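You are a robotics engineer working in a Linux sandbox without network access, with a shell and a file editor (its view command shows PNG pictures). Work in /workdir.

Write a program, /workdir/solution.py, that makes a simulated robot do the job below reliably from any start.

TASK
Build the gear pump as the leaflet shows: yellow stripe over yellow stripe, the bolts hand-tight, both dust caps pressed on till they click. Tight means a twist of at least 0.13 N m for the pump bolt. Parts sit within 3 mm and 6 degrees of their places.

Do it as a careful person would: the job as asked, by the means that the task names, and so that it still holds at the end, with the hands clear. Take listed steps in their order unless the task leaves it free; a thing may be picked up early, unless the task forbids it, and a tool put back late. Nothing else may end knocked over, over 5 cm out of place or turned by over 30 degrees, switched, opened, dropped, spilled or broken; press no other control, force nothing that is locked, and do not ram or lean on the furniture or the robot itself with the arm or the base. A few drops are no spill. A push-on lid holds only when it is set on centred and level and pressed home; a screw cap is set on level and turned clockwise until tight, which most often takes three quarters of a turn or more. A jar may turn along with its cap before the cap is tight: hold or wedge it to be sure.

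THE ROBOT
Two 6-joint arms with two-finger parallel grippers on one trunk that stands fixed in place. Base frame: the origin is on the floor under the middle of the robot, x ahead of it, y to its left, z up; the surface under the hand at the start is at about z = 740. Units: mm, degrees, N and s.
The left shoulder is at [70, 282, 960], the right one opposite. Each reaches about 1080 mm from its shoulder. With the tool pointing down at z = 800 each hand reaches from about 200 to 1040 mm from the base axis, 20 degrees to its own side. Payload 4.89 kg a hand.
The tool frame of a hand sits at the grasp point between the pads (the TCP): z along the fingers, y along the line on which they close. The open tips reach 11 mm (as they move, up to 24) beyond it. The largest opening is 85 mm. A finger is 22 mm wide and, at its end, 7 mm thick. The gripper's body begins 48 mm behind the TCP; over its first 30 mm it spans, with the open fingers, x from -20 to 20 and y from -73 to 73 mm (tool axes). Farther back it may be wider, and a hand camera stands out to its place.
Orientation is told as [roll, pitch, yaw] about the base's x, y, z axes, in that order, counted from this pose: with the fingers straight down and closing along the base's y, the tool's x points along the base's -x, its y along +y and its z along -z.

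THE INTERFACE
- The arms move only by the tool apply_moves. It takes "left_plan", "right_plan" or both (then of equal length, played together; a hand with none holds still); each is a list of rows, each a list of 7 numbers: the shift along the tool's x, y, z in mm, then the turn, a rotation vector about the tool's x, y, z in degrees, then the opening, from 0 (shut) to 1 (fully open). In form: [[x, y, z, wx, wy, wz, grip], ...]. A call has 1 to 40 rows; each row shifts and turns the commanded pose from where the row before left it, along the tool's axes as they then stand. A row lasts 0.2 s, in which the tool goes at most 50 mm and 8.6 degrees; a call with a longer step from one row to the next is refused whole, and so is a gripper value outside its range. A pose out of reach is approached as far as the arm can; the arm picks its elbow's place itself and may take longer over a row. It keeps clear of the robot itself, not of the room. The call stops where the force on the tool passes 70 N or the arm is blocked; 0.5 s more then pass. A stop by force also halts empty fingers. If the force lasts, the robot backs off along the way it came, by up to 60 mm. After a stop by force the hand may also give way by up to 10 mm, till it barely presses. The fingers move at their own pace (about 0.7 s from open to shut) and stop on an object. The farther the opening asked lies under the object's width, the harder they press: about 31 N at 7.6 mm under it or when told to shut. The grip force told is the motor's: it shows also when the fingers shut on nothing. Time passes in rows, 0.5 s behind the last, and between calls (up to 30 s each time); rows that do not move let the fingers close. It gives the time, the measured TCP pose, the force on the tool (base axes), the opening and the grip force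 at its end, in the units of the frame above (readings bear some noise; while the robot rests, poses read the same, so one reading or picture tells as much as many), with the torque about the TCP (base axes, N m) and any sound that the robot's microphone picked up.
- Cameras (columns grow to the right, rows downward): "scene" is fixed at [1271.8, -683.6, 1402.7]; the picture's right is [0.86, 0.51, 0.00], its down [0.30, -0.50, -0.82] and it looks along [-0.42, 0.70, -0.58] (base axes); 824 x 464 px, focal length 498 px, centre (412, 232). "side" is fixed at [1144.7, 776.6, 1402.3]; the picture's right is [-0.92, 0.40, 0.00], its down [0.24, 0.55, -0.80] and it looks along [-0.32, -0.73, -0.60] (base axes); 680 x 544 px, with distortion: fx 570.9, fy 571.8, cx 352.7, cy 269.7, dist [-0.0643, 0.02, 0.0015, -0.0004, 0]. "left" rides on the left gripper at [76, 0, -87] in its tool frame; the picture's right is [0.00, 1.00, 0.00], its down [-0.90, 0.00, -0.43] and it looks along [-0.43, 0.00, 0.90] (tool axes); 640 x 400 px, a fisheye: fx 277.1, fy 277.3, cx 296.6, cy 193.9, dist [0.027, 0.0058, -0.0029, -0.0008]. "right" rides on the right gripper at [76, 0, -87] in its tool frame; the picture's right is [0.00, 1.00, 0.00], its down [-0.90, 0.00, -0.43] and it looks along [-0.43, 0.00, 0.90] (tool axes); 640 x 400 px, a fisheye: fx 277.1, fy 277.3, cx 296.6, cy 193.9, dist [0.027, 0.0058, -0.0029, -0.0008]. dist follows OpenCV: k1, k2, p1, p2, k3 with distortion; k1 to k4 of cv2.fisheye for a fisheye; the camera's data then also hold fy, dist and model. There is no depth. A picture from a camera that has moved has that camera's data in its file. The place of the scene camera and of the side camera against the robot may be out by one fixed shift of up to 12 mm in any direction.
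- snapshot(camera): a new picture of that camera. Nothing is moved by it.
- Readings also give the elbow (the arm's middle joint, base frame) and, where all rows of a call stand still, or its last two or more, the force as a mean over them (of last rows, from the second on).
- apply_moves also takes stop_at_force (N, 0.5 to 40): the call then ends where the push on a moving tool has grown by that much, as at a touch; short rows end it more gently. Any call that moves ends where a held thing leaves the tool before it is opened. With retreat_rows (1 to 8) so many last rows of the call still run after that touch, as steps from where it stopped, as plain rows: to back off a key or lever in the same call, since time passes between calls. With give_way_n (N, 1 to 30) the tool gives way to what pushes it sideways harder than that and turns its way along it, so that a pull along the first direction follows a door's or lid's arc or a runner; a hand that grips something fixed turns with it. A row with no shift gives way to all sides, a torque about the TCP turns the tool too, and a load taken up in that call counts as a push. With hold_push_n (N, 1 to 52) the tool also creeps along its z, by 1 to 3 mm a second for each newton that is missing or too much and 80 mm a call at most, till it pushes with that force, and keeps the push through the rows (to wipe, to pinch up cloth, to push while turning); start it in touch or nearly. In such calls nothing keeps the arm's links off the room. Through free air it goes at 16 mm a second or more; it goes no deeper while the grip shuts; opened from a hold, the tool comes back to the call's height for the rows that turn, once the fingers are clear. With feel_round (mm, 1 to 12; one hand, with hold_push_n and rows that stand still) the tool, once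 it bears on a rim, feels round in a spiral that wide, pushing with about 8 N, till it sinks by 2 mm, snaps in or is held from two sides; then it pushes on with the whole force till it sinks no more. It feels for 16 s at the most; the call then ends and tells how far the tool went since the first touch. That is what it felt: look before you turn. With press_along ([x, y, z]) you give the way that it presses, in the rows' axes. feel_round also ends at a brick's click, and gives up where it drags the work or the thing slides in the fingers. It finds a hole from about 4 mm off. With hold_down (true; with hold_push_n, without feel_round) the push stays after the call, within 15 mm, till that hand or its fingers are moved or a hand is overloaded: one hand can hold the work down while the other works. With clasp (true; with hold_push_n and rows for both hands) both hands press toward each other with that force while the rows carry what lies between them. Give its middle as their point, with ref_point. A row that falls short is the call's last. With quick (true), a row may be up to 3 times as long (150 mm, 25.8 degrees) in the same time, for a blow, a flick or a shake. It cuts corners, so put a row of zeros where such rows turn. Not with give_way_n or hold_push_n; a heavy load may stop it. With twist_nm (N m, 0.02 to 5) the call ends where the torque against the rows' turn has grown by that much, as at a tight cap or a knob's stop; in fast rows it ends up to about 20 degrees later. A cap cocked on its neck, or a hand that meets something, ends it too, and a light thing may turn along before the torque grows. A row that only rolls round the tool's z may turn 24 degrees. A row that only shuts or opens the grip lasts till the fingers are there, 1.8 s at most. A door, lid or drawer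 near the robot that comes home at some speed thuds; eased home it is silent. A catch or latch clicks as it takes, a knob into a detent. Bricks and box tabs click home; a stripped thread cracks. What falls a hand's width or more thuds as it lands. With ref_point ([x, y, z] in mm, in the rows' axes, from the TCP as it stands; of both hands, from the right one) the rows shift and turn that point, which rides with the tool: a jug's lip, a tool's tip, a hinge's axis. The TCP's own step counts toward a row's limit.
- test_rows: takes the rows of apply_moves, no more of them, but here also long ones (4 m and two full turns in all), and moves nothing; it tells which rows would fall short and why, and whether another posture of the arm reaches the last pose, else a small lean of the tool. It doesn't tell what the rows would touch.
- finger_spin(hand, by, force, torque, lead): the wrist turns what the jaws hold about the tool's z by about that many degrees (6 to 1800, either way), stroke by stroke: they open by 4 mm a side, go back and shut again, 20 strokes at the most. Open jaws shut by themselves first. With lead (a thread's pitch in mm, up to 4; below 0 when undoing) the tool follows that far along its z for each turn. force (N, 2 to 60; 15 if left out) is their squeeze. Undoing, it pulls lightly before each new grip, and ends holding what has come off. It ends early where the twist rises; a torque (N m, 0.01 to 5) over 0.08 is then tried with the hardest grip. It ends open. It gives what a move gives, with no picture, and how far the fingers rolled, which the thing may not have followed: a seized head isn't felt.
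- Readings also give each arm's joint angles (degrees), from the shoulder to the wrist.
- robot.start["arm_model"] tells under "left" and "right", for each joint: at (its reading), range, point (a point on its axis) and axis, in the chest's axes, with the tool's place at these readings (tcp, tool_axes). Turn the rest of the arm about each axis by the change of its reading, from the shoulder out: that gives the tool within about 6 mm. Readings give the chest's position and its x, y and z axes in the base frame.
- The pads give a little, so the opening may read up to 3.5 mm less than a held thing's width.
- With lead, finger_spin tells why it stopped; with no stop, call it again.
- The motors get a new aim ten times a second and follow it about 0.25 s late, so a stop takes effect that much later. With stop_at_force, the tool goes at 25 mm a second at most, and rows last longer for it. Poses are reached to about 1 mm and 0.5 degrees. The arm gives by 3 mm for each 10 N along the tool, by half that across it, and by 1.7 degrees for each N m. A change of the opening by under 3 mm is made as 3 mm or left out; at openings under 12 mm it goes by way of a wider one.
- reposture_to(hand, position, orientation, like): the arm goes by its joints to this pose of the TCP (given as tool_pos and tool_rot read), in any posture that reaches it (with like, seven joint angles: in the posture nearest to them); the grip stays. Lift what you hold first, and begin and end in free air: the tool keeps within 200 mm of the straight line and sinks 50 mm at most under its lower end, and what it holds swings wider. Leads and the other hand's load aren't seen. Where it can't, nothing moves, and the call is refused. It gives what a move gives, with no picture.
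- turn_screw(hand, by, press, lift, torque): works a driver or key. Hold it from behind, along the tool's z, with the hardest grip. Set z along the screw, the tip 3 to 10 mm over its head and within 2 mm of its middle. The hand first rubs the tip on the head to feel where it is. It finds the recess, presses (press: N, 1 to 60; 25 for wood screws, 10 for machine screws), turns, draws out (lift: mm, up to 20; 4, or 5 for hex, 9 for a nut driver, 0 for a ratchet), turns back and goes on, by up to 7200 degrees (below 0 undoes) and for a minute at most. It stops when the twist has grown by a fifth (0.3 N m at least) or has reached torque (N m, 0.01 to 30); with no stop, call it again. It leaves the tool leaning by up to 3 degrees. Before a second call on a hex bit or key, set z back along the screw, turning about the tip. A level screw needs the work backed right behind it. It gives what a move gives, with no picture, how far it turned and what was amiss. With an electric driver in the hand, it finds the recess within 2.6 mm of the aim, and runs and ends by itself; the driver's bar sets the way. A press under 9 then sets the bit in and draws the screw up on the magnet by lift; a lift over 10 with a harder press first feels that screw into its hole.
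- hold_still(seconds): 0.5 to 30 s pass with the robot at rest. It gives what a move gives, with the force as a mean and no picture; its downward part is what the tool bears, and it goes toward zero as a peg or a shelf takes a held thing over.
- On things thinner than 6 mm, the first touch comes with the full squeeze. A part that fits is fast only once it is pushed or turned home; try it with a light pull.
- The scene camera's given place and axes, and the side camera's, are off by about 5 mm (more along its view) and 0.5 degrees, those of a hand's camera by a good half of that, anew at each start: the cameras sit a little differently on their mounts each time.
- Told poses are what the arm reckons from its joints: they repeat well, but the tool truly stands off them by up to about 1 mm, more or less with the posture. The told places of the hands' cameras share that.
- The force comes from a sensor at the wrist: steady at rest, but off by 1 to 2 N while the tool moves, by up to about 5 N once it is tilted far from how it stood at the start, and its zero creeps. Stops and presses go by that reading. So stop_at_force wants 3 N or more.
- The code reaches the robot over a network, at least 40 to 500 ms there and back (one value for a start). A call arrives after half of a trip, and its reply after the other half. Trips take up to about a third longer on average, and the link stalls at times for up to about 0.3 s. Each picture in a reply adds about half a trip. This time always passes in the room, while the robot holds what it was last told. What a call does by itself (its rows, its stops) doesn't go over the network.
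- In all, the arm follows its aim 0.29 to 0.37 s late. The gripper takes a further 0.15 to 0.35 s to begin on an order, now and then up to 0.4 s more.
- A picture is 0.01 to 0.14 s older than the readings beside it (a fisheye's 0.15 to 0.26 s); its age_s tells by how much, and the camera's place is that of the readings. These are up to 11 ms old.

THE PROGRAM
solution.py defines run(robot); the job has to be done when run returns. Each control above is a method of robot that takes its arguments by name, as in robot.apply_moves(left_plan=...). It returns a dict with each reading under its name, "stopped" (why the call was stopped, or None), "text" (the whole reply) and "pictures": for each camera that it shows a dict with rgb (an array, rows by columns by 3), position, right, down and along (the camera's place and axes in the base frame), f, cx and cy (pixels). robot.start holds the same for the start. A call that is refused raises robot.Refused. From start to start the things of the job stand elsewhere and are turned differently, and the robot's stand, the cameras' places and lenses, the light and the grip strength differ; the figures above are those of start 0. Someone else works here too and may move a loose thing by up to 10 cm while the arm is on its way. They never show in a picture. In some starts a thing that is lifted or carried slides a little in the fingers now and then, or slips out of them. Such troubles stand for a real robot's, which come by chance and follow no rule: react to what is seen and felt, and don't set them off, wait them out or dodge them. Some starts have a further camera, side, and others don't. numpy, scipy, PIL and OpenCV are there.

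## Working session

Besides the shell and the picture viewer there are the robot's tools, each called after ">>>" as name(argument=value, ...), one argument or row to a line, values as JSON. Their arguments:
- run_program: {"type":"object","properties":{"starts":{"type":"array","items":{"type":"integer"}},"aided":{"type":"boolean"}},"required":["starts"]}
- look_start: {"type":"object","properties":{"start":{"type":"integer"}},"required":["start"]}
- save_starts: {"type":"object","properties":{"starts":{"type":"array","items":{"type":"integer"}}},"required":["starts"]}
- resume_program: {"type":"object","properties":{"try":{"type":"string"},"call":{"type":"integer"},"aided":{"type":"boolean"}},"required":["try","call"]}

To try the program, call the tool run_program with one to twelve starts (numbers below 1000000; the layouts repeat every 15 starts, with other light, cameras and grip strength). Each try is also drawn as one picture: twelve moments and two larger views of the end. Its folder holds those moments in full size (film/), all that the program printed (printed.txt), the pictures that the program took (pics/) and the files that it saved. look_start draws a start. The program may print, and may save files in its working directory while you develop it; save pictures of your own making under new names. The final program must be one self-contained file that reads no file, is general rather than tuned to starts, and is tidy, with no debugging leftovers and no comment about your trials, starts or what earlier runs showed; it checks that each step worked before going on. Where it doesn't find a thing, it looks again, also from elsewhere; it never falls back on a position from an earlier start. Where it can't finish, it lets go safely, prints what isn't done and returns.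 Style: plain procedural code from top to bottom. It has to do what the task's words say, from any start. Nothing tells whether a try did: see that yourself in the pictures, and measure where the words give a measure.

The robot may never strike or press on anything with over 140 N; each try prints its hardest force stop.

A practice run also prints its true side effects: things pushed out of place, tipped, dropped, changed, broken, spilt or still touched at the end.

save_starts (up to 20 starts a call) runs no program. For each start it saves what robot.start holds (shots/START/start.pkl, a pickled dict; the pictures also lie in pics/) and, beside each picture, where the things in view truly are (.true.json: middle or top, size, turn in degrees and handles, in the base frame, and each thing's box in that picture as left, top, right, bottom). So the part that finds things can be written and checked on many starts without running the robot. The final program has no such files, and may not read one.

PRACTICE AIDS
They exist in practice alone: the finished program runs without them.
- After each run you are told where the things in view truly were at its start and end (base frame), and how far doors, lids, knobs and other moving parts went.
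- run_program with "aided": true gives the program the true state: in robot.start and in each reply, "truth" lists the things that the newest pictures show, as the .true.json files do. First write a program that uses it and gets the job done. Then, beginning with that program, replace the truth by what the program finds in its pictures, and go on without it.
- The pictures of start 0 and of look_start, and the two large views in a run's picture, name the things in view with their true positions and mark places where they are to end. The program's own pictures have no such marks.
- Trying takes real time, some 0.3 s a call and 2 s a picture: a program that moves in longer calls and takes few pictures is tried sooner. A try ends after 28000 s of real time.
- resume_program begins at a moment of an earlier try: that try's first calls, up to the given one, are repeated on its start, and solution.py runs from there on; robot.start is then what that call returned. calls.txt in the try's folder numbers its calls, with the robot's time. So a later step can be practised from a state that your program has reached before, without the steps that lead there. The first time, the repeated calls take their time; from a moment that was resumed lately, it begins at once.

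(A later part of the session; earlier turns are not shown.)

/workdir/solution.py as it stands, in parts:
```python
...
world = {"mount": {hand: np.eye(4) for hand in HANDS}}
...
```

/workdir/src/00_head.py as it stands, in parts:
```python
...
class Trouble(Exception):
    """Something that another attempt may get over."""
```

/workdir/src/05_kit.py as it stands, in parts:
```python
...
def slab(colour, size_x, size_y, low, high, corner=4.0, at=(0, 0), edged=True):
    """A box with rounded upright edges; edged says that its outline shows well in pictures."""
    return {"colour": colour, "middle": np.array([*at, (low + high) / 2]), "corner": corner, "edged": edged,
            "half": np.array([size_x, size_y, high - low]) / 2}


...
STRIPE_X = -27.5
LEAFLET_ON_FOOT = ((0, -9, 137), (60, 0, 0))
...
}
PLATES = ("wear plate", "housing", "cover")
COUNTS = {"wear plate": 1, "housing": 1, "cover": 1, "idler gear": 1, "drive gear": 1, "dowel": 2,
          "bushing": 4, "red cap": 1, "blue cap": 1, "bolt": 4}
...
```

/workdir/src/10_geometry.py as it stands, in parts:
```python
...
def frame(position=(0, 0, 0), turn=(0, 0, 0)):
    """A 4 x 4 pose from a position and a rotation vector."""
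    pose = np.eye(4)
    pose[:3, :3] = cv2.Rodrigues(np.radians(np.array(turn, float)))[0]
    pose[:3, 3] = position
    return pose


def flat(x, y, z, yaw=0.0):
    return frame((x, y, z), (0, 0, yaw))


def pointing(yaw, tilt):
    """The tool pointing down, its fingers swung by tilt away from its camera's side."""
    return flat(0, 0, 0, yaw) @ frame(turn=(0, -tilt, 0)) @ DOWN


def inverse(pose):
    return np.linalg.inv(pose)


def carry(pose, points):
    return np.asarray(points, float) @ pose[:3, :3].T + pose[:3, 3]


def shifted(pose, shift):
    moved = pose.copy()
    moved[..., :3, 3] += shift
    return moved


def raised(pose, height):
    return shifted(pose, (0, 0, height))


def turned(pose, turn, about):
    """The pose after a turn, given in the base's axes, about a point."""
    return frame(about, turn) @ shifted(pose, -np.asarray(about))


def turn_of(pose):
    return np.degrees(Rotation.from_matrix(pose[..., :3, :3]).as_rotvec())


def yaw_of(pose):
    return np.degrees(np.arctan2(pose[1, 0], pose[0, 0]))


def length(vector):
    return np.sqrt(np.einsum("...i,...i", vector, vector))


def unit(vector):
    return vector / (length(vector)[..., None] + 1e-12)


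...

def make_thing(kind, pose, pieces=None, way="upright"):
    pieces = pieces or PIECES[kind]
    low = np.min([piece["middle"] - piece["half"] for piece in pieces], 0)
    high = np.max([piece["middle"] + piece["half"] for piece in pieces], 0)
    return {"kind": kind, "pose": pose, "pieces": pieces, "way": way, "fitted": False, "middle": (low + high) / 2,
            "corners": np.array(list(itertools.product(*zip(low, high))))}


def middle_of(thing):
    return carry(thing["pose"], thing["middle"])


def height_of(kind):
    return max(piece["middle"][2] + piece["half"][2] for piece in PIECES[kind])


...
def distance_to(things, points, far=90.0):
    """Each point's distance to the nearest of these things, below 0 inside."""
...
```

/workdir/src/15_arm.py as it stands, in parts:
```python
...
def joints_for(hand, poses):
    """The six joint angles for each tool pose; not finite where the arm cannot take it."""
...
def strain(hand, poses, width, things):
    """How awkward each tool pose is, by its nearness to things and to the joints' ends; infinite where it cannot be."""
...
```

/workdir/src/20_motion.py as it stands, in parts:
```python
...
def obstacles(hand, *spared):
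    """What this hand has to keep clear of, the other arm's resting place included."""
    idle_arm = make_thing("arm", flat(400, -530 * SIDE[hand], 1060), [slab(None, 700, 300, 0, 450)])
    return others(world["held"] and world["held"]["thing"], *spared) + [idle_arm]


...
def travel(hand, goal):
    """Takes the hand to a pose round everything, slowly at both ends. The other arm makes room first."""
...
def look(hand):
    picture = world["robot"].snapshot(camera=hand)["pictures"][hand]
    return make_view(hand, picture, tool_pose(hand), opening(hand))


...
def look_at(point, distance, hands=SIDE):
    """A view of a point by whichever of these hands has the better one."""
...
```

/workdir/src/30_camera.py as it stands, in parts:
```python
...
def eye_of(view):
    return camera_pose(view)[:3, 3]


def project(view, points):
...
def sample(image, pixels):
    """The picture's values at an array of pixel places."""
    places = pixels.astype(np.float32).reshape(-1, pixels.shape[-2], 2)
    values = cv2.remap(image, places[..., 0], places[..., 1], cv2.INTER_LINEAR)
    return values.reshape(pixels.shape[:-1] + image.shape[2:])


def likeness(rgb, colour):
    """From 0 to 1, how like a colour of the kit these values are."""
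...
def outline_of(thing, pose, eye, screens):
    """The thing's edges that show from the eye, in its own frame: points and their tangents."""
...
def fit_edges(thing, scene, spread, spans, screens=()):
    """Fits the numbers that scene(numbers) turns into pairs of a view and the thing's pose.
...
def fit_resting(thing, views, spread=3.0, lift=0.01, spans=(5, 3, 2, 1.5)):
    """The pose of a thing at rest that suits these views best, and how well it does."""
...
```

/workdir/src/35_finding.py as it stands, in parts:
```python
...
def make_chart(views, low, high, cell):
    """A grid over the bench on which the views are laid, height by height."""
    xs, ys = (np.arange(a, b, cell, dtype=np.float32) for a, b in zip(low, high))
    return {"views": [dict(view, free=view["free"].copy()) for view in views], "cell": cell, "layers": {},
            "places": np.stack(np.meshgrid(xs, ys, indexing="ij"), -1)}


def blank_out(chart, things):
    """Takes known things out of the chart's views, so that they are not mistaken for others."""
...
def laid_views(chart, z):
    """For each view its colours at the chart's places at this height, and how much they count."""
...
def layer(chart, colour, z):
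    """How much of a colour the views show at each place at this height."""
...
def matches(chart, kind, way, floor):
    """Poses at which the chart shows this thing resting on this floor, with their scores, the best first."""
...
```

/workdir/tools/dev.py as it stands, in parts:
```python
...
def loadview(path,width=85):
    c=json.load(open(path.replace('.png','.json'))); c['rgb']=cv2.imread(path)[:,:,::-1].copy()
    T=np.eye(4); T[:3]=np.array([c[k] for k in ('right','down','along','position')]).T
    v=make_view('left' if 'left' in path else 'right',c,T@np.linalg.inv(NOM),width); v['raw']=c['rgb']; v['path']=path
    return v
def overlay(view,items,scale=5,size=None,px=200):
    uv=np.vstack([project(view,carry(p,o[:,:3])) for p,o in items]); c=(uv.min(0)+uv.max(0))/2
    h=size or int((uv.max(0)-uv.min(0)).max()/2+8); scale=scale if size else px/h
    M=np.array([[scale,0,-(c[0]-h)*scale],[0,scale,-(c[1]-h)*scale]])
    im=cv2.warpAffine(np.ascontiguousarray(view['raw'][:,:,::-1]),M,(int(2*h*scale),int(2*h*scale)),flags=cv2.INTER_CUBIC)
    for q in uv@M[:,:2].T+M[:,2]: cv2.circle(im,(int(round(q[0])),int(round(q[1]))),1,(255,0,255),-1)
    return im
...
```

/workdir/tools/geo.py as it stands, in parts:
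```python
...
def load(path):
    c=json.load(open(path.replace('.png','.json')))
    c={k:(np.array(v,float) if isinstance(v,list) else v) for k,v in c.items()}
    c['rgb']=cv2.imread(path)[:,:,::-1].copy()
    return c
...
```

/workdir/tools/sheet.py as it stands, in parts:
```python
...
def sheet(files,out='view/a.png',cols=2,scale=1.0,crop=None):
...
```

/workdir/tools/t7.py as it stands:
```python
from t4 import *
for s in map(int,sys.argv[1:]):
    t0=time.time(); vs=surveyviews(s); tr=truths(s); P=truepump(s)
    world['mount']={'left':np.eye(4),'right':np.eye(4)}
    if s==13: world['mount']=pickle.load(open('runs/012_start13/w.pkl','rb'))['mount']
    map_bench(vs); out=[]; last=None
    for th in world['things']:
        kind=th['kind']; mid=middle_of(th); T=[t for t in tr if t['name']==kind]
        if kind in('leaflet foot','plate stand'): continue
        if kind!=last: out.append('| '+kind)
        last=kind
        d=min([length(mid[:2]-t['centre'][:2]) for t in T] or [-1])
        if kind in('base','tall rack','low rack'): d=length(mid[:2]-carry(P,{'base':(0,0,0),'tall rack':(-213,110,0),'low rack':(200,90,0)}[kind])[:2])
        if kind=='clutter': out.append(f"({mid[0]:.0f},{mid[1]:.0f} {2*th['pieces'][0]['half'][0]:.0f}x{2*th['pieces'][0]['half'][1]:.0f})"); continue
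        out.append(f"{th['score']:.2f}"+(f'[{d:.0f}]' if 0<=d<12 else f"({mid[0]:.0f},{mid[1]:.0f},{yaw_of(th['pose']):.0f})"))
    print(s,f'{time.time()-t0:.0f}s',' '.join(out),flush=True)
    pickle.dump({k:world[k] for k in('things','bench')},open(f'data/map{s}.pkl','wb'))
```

View /workdir/view/a.png

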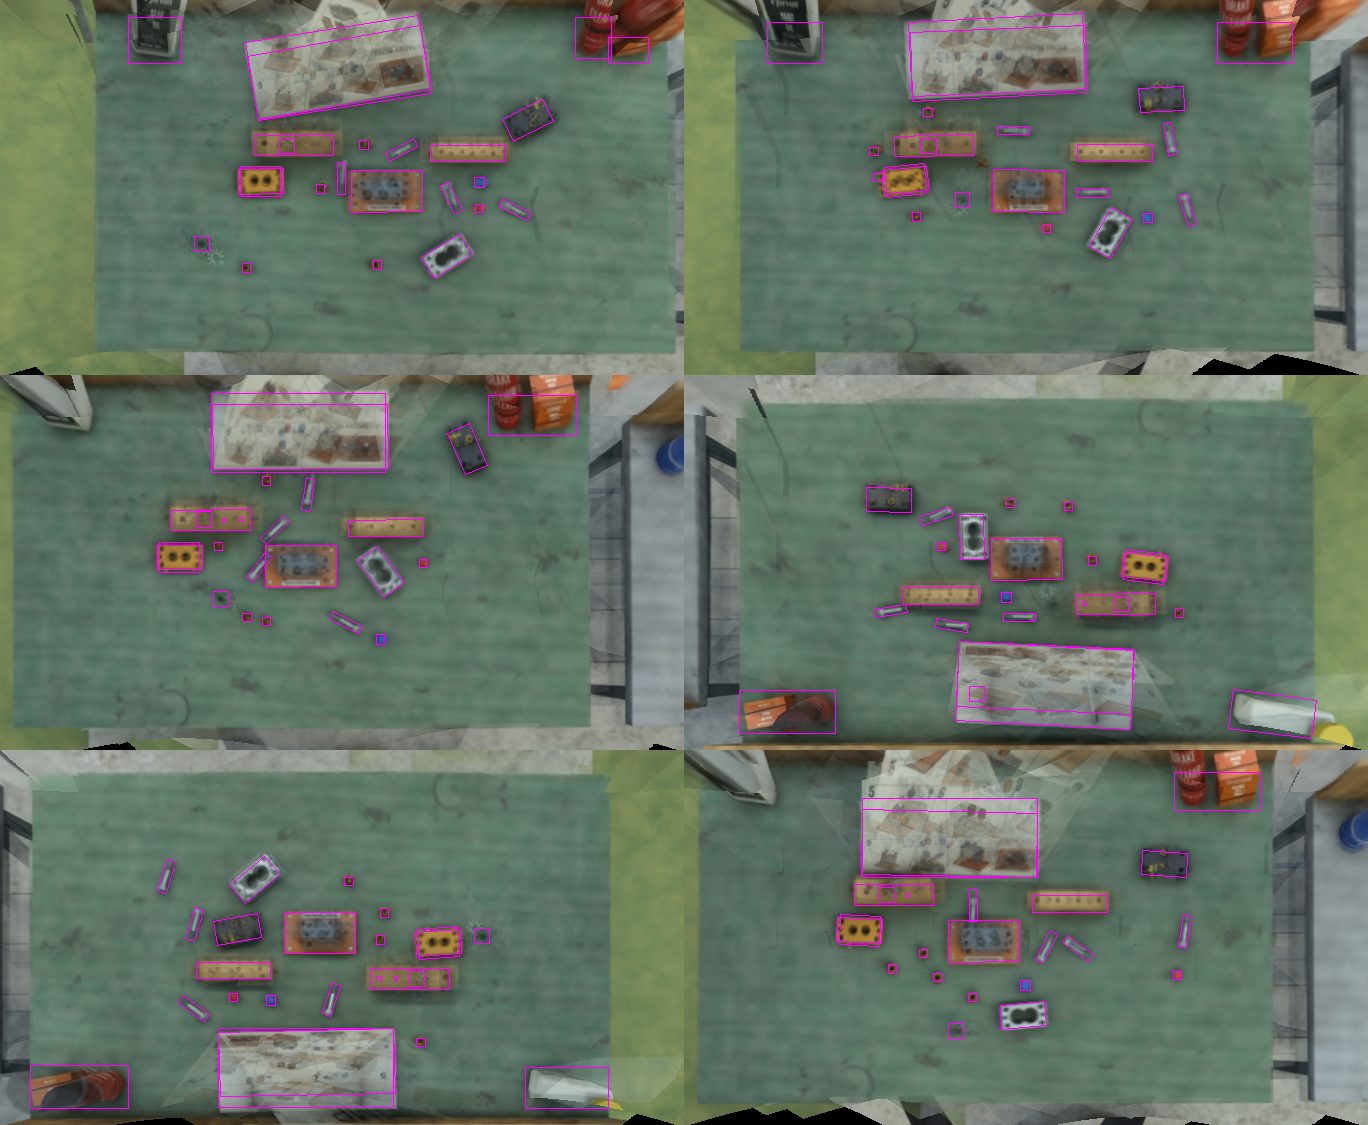

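```bash
cd /workdir && cat > src/40_survey.py <<'E'


# ---------------------------------------------------------------- mapping the bench

def named(*kinds):
    return [thing for thing in world["things"] if thing["kind"] in kinds]


def survey():
    """Views of the whole bench from high above it."""
    tour = [(640, 430, 1060, 0, 0), (660, 140, 1060, 0, 0), (800, 140, 1040, 0, 0), (830, 420, 1040, 0, 0),
            (850, 400, 1030, 12, 90), (900, 380, 1000, 25, 170), (870, 150, 1000, 25, 170)]
    views = []
    for (hand, side), (x, y, z, lean, yaw) in itertools.product(SIDE.items(), tour):
        travel(hand, frame((x, side * y, z), (0, -lean, 0)) @ pointing(-side * yaw, 0))
        views.append(look(hand))
    return views


def stands_over(thing, point, piece=0, margin=0.0):
    """Whether a point lies over one of a level thing's pieces."""
    local, piece = carry(inverse(thing["pose"]), point), thing["pieces"][piece]
    return (abs(local - piece["middle"])[:2] < piece["half"][:2] + margin).all()


def candidate(kind, way, floor, pose):
    """A thing as it was matched; what lies on the bench may rest on the base's foot plate."""
    if floor == BENCH and kind in COUNTS:
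        ends = carry(pose, [(0, 0, 3), (0, 0, 0.85 * height_of(kind))])
        low, high = (6.0 * any(stands_over(base, end, 1) for base in named("base")) for end in ends)
        pose = raised(turned(pose, np.degrees((high - low) / length(ends[1] - ends[0])) * np.cross(pose[:3, 2], UP), ends[0]), low)
    return dict(make_thing(kind, pose), way=way, floor=floor)


def has_room(thing, neighbours):
    """Whether a thing could stand so: well on the bench, and not inside another."""
    axis = carry(thing["pose"], thing["middle"] + np.linspace(0.1, 0.45, 5)[:, None] * height_of(thing["kind"]) * UP)
    low, high = world["bench"]
    return (((axis[:, :2] > low + 50) & (axis[:, :2] < high - 50)).all() and distance_to(neighbours, axis).min() > 0
            and not any(stands_over(other, axis[0], 0, 25) for other in named("clutter"))
            and not any(stands_over(other, axis[0]) for other in named("leaflet foot")))


def add_found(chart, kind, way="upright", floor=BENCH, over=None):
    """Adds the best matches to the map, till the kit's count is reached, and takes them out of the chart."""
    found = []
    for score, pose in matches(chart, kind, way, floor):
        thing = candidate(kind, way, floor, pose)
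        if len(named(kind)) < COUNTS.get(kind, 1) and has_room(thing, world["things"]):
            if over is None or stands_over(over, middle_of(thing), 0, -16):
                thing["score"] = score
                world["things"].append(thing)
                found.append(thing)
    blank_out(chart, found)
    return found


def add_clutter(chart):
    """Whatever else covers a good patch of the mat is taken as a tall obstacle."""
    seen = sum(weight for _, weight in laid_views(chart, BENCH + 2)) > 0.05
    places = np.dstack([chart["places"], np.full(seen.shape, BENCH + 2)])
    low, high = world["bench"]
    unknown = seen & (layer(chart, "mat", BENCH + 2) < 0.35) & (distance_to(world["things"], places) > 20)
    unknown &= ((chart["places"] > low + 10) & (chart["places"] < high - 10)).all(-1)
    patches, count = ndimage.label(ndimage.binary_opening(unknown, np.ones((7, 7))))
    for index in range(1, count + 1):
        middle, size, yaw = cv2.minAreaRect(chart["places"][patches == index])
        world["things"].append(make_thing("clutter", flat(*middle, BENCH, yaw), [slab(None, *np.add(size, 25), 0, 250)]))


def map_large_things(views):
    """Begins the map anew with the bench, the leaflet, the base, the racks, the plates and the clutter."""
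    coarse = make_chart(views, (380, -820), (1320, 820), 6)
    patches = ndimage.label(ndimage.binary_opening(layer(coarse, "mat", BENCH + 2) > 0.4, iterations=2))[0]
    mat = coarse["places"][patches == 1 + np.argmax(np.bincount(patches.ravel(), minlength=2)[1:])]
    if len(mat) < 1000:
        raise Trouble("the bench is not to be seen")
    world.update(things=[], bench=np.percentile(mat, (0.5, 99.5), axis=0))
    for foot in add_found(coarse, "leaflet foot"):
        if (world["bench"].mean(0) - foot["pose"][:2, 3]) @ foot["pose"][:2, 1] > 0:
            foot["pose"] = foot["pose"] @ flat(0, 0, 0, 180)
        leaflet = make_thing("leaflet", foot["pose"] @ frame(*LEAFLET_ON_FOOT))
        world["things"].append(dict(leaflet, pose=fit_resting(leaflet, views, 4, spans=(6, 4, 3, 2))[0]))
    chart = make_chart(views, *world["bench"], 2.5)
    blank_out(chart, world["things"])
    for kind in ("base", "low rack", "tall rack", *PLATES):
        for thing in add_found(chart, kind, floor=BENCH + SHELVES.get(kind, 0)):
            thing["pose"] = fit_resting(thing, views, 5)[0]
    for plate in named("wear plate"):
        world["things"].append(make_thing("plate stand", raised(plate["pose"], -SHELVES["wear plate"])))
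    if not named("base"):
        raise Trouble("the pump's base is not to be seen")
    blank_out(coarse, world["things"])
    add_clutter(coarse)


def map_small_things(views):
    """Adds the parts that the map still lacks, as they stand in the rack or on the bench."""
    for rack in named("tall rack"):
        chart = make_chart(views, middle_of(rack)[:2] - 115, middle_of(rack)[:2] + 115, 1.5)
        blank_out(chart, named("idler gear", "dowel"))
        for kind in ("idler gear", "dowel"):
            add_found(chart, kind, floor=BENCH + SHELVES[kind], over=rack)
    chart = make_chart(views, *world["bench"], 2.5)
    blank_out(chart, world["things"])
    for kind in ("red cap", "blue cap", "bushing", "bolt", "drive gear"):
        add_found(chart, kind, "lying" if kind == "bolt" else "upright")


# ---------------------------------------------------------------- calibration

def varied_poses(hand, point, count):
    """Tool poses that show a point from sides, heights and parts of the picture as unlike as can be."""
    settings = np.array(list(itertools.product(range(0, 360, 30), (-30, -12, 0, 25), (-45, 0, 45), (85, 135))), float)
    poses = np.array([shifted(pointing(yaw, tilt), point) @ frame((-10, aside, -far)) for yaw, tilt, aside, far in settings])
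    able = strain(hand, poses, 85, obstacles(hand)) < 1.5
    if able.sum() < count:
        raise Trouble("the pump's base is out of reach")
    settings, poses = settings[able], poses[able]
    traits = np.c_[poses[:, :3, 0], 2 * poses[:, :2, 2], settings[:, 2] / 90, settings[:, 3] / 70]
    chosen = [0]
    while len(chosen) < count:
        chosen.append(np.argmax(length(traits[:, None] - traits[chosen]).min(1)))
    return sorted(poses[chosen], key=lambda pose: joints_for(hand, pose)[5])


def fit_mount(hand, base, views):
    """Fits the camera's seat on the hand and the base's pose together. Gives that pose and how well it suits."""
    for spread, spans in ((6, (14, 10, 7, 5)), (4, (5, 4, 3, 2, 1.5, 1.5))):
        def scene(numbers):
            mount = world["mount"][hand] @ frame(numbers[:3], numbers[3:6])
            return [(dict(view, mount=mount), base["pose"] @ flat(*numbers[6:])) for view in views]

        numbers, share = fit_edges(base, scene, [spread] * 3 + [0.4] * 3 + [spread, spread, 1, 2], spans)
        view, pose = scene(numbers)[0]
        world["mount"][hand], base = view["mount"], dict(base, pose=pose)
    return pose, share


def stripe_evidence(pose, views):
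    """Above 0 where the views show the yellow stripe on the front of a base with this pose."""
    points = carry(pose, [(STRIPE_X + x, -29, z) for x in (-2, 0, 2) for z in (48, 52, 56)])
    total = 0.0
    for view in views:
        pixels, facing = project(view, points), unit(eye_of(view) - points[4]) @ -pose[:3, 1]
        total += max(facing - 0.12, 0) * (sample(view["free"], pixels) * (likeness(sample(view["rgb"], pixels), "yellow") - 0.1)).mean()
    return total


def calibrate():
    """Each hand looks at the base from many sides, to learn where its camera sits and where the pump stands."""
    base, views = named("base")[0], []
    for hand in ("right", "left"):
        own = []
        for pose in varied_poses(hand, carry(base["pose"], (0, 0, 62)), 8):
            travel(hand, pose)
            own.append(look(hand))
        world["pump"][hand], share = fit_mount(hand, base, own)
        print("calibrated", hand, world["mount"][hand][:3, 3], turn_of(world["mount"][hand]), world["pump"][hand][:3, 3], yaw_of(world["pump"][hand]), share)
        if share < 0.5:
            raise Trouble("the cameras could not be calibrated")
        base["pose"], views = world["pump"][hand], views + own
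    half_turn = flat(0, 0, 0, 180)
    print("stripe", stripe_evidence(base["pose"], views), stripe_evidence(base["pose"] @ half_turn, views))
    if stripe_evidence(base["pose"] @ half_turn, views) > stripe_evidence(base["pose"], views):
        world["pump"] = {hand: pose @ half_turn for hand, pose in world["pump"].items()}


def learn_the_bench():
    world["things"] = [make_thing("unknown", flat(850, 0, BENCH), [slab(None, 800, 1600, 0, 215)])]
    views = survey()
    map_large_things(views)
    world["things"].append(make_thing("unknown", flat(850, 0, BENCH), [slab(None, 800, 1600, 0, 100)]))
    calibrate()
    for rack in named("tall rack"):
        views += [look_at(carry(rack["pose"], (x, 0, 70)), 110) for x in (-45, 45)]
    map_large_things(views)
    named("base")[0]["pose"] = world["pump"]["left"]
    map_small_things(views)
E
python3 - <<'E'
p='src/05_kit.py'; s=open(p).read()
s=s.replace('''PLATES = (''','''SHELVES = {"wear plate": 9, "idler gear": 42, "dowel": 34}
PLATES = (''')
open(p,'w').write(s)
p='src/10_geometry.py'; s=open(p).read()
s=s.replace('''def make_thing(kind, pose, pieces=None, way="upright"):''','''def make_thing(kind, pose, pieces=None):''').replace(''' "way": way,''','')
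open(p,'w').write(s)
p='tools/t7.py'; s=open(p).read()
s=s.replace("map_bench(vs);","map_large_things(vs); map_small_things(vs);").replace("th['score']","th.get('score',0)")
open(p,'w').write(s)
E
cat > tools/t9.py <<'E'
from dev import *
vs=[loadview(f) for f in sorted(glob.glob('runs/007_start13/pics/0[01]*_left.png'))[1:]]
w=pickle.load(open('runs/012_start13/w.pkl','rb')); print(w['mount']['left'][:3,3],turn_of(w['mount']['left']),w['pump'][:3,3],yaw_of(w['pump']))
rng=np.random.default_rng(0)
for k in range(6):
    world['mount']['left']=np.eye(4); t0=time.time()
    base=make_thing('base',flat(840+rng.normal()*5,100+rng.normal()*5,740,-90+rng.normal()*2))
    pose,q=fit_mount('left',base,vs); m=world['mount']['left']
    print(base['pose'][:2,3],m[:3,3],turn_of(m),pose[:3,3],round(yaw_of(pose),2),round(q,2),round(time.time()-t0,1),stripe_evidence(pose,vs),stripe_evidence(pose@flat(0,0,0,180),vs))
sheet([overlay(v,[(pose,outline_of(base,pose,eye_of(v),[])[0])],px=160) for v in vs],cols=4)
E
python3 tools/t9.py
```

```text
[ 0.09  2.9  -3.4 ] [-0.38 -0.11  0.12] [840.44 100.17 739.55] -90.0067595094473
[840.63  99.34] [ 0.07  2.42 -3.62] [-0.5  -0.12  0.17] [840.45 100.18 739.3 ] -90.1 0.99 0.2 0.08419137477553579 -0.009945625233497292
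[840.52  97.32] [ 0.06  2.44 -3.63] [-0.49 -0.12  0.16] [840.46 100.18 739.3 ] -90.1 1.0 0.2 0.08411995952086403 -0.009935230730657144
[846.52 104.74] [ 0.07  2.43 -3.63] [-0.49 -0.12  0.16] [840.45 100.18 739.3 ] -90.1 0.99 0.2 0.08414383555261137 -0.00994012146763369
[833.67  96.88] [ 0.07  2.43 -3.63] [-0.49 -0.12  0.17] [840.45 100.18 739.3 ] -90.1 0.99 0.2 0.08425700878084486 -0.00993922850960896
[828.37  98.91] [-2.33 -8.96 -0.77] [-1.55  0.58  1.26] [832.92  99.48 737.28] -91.47 0.39 0.2 0.15676921607644032 -0.018021546308553644
[836.34  97.28] [ 0.09  2.43 -3.63] [-0.49 -0.13  0.16] [840.45 100.18 739.3 ] -90.1 0.99 0.2 0.08425131731252483 -0.009942232248872973
```

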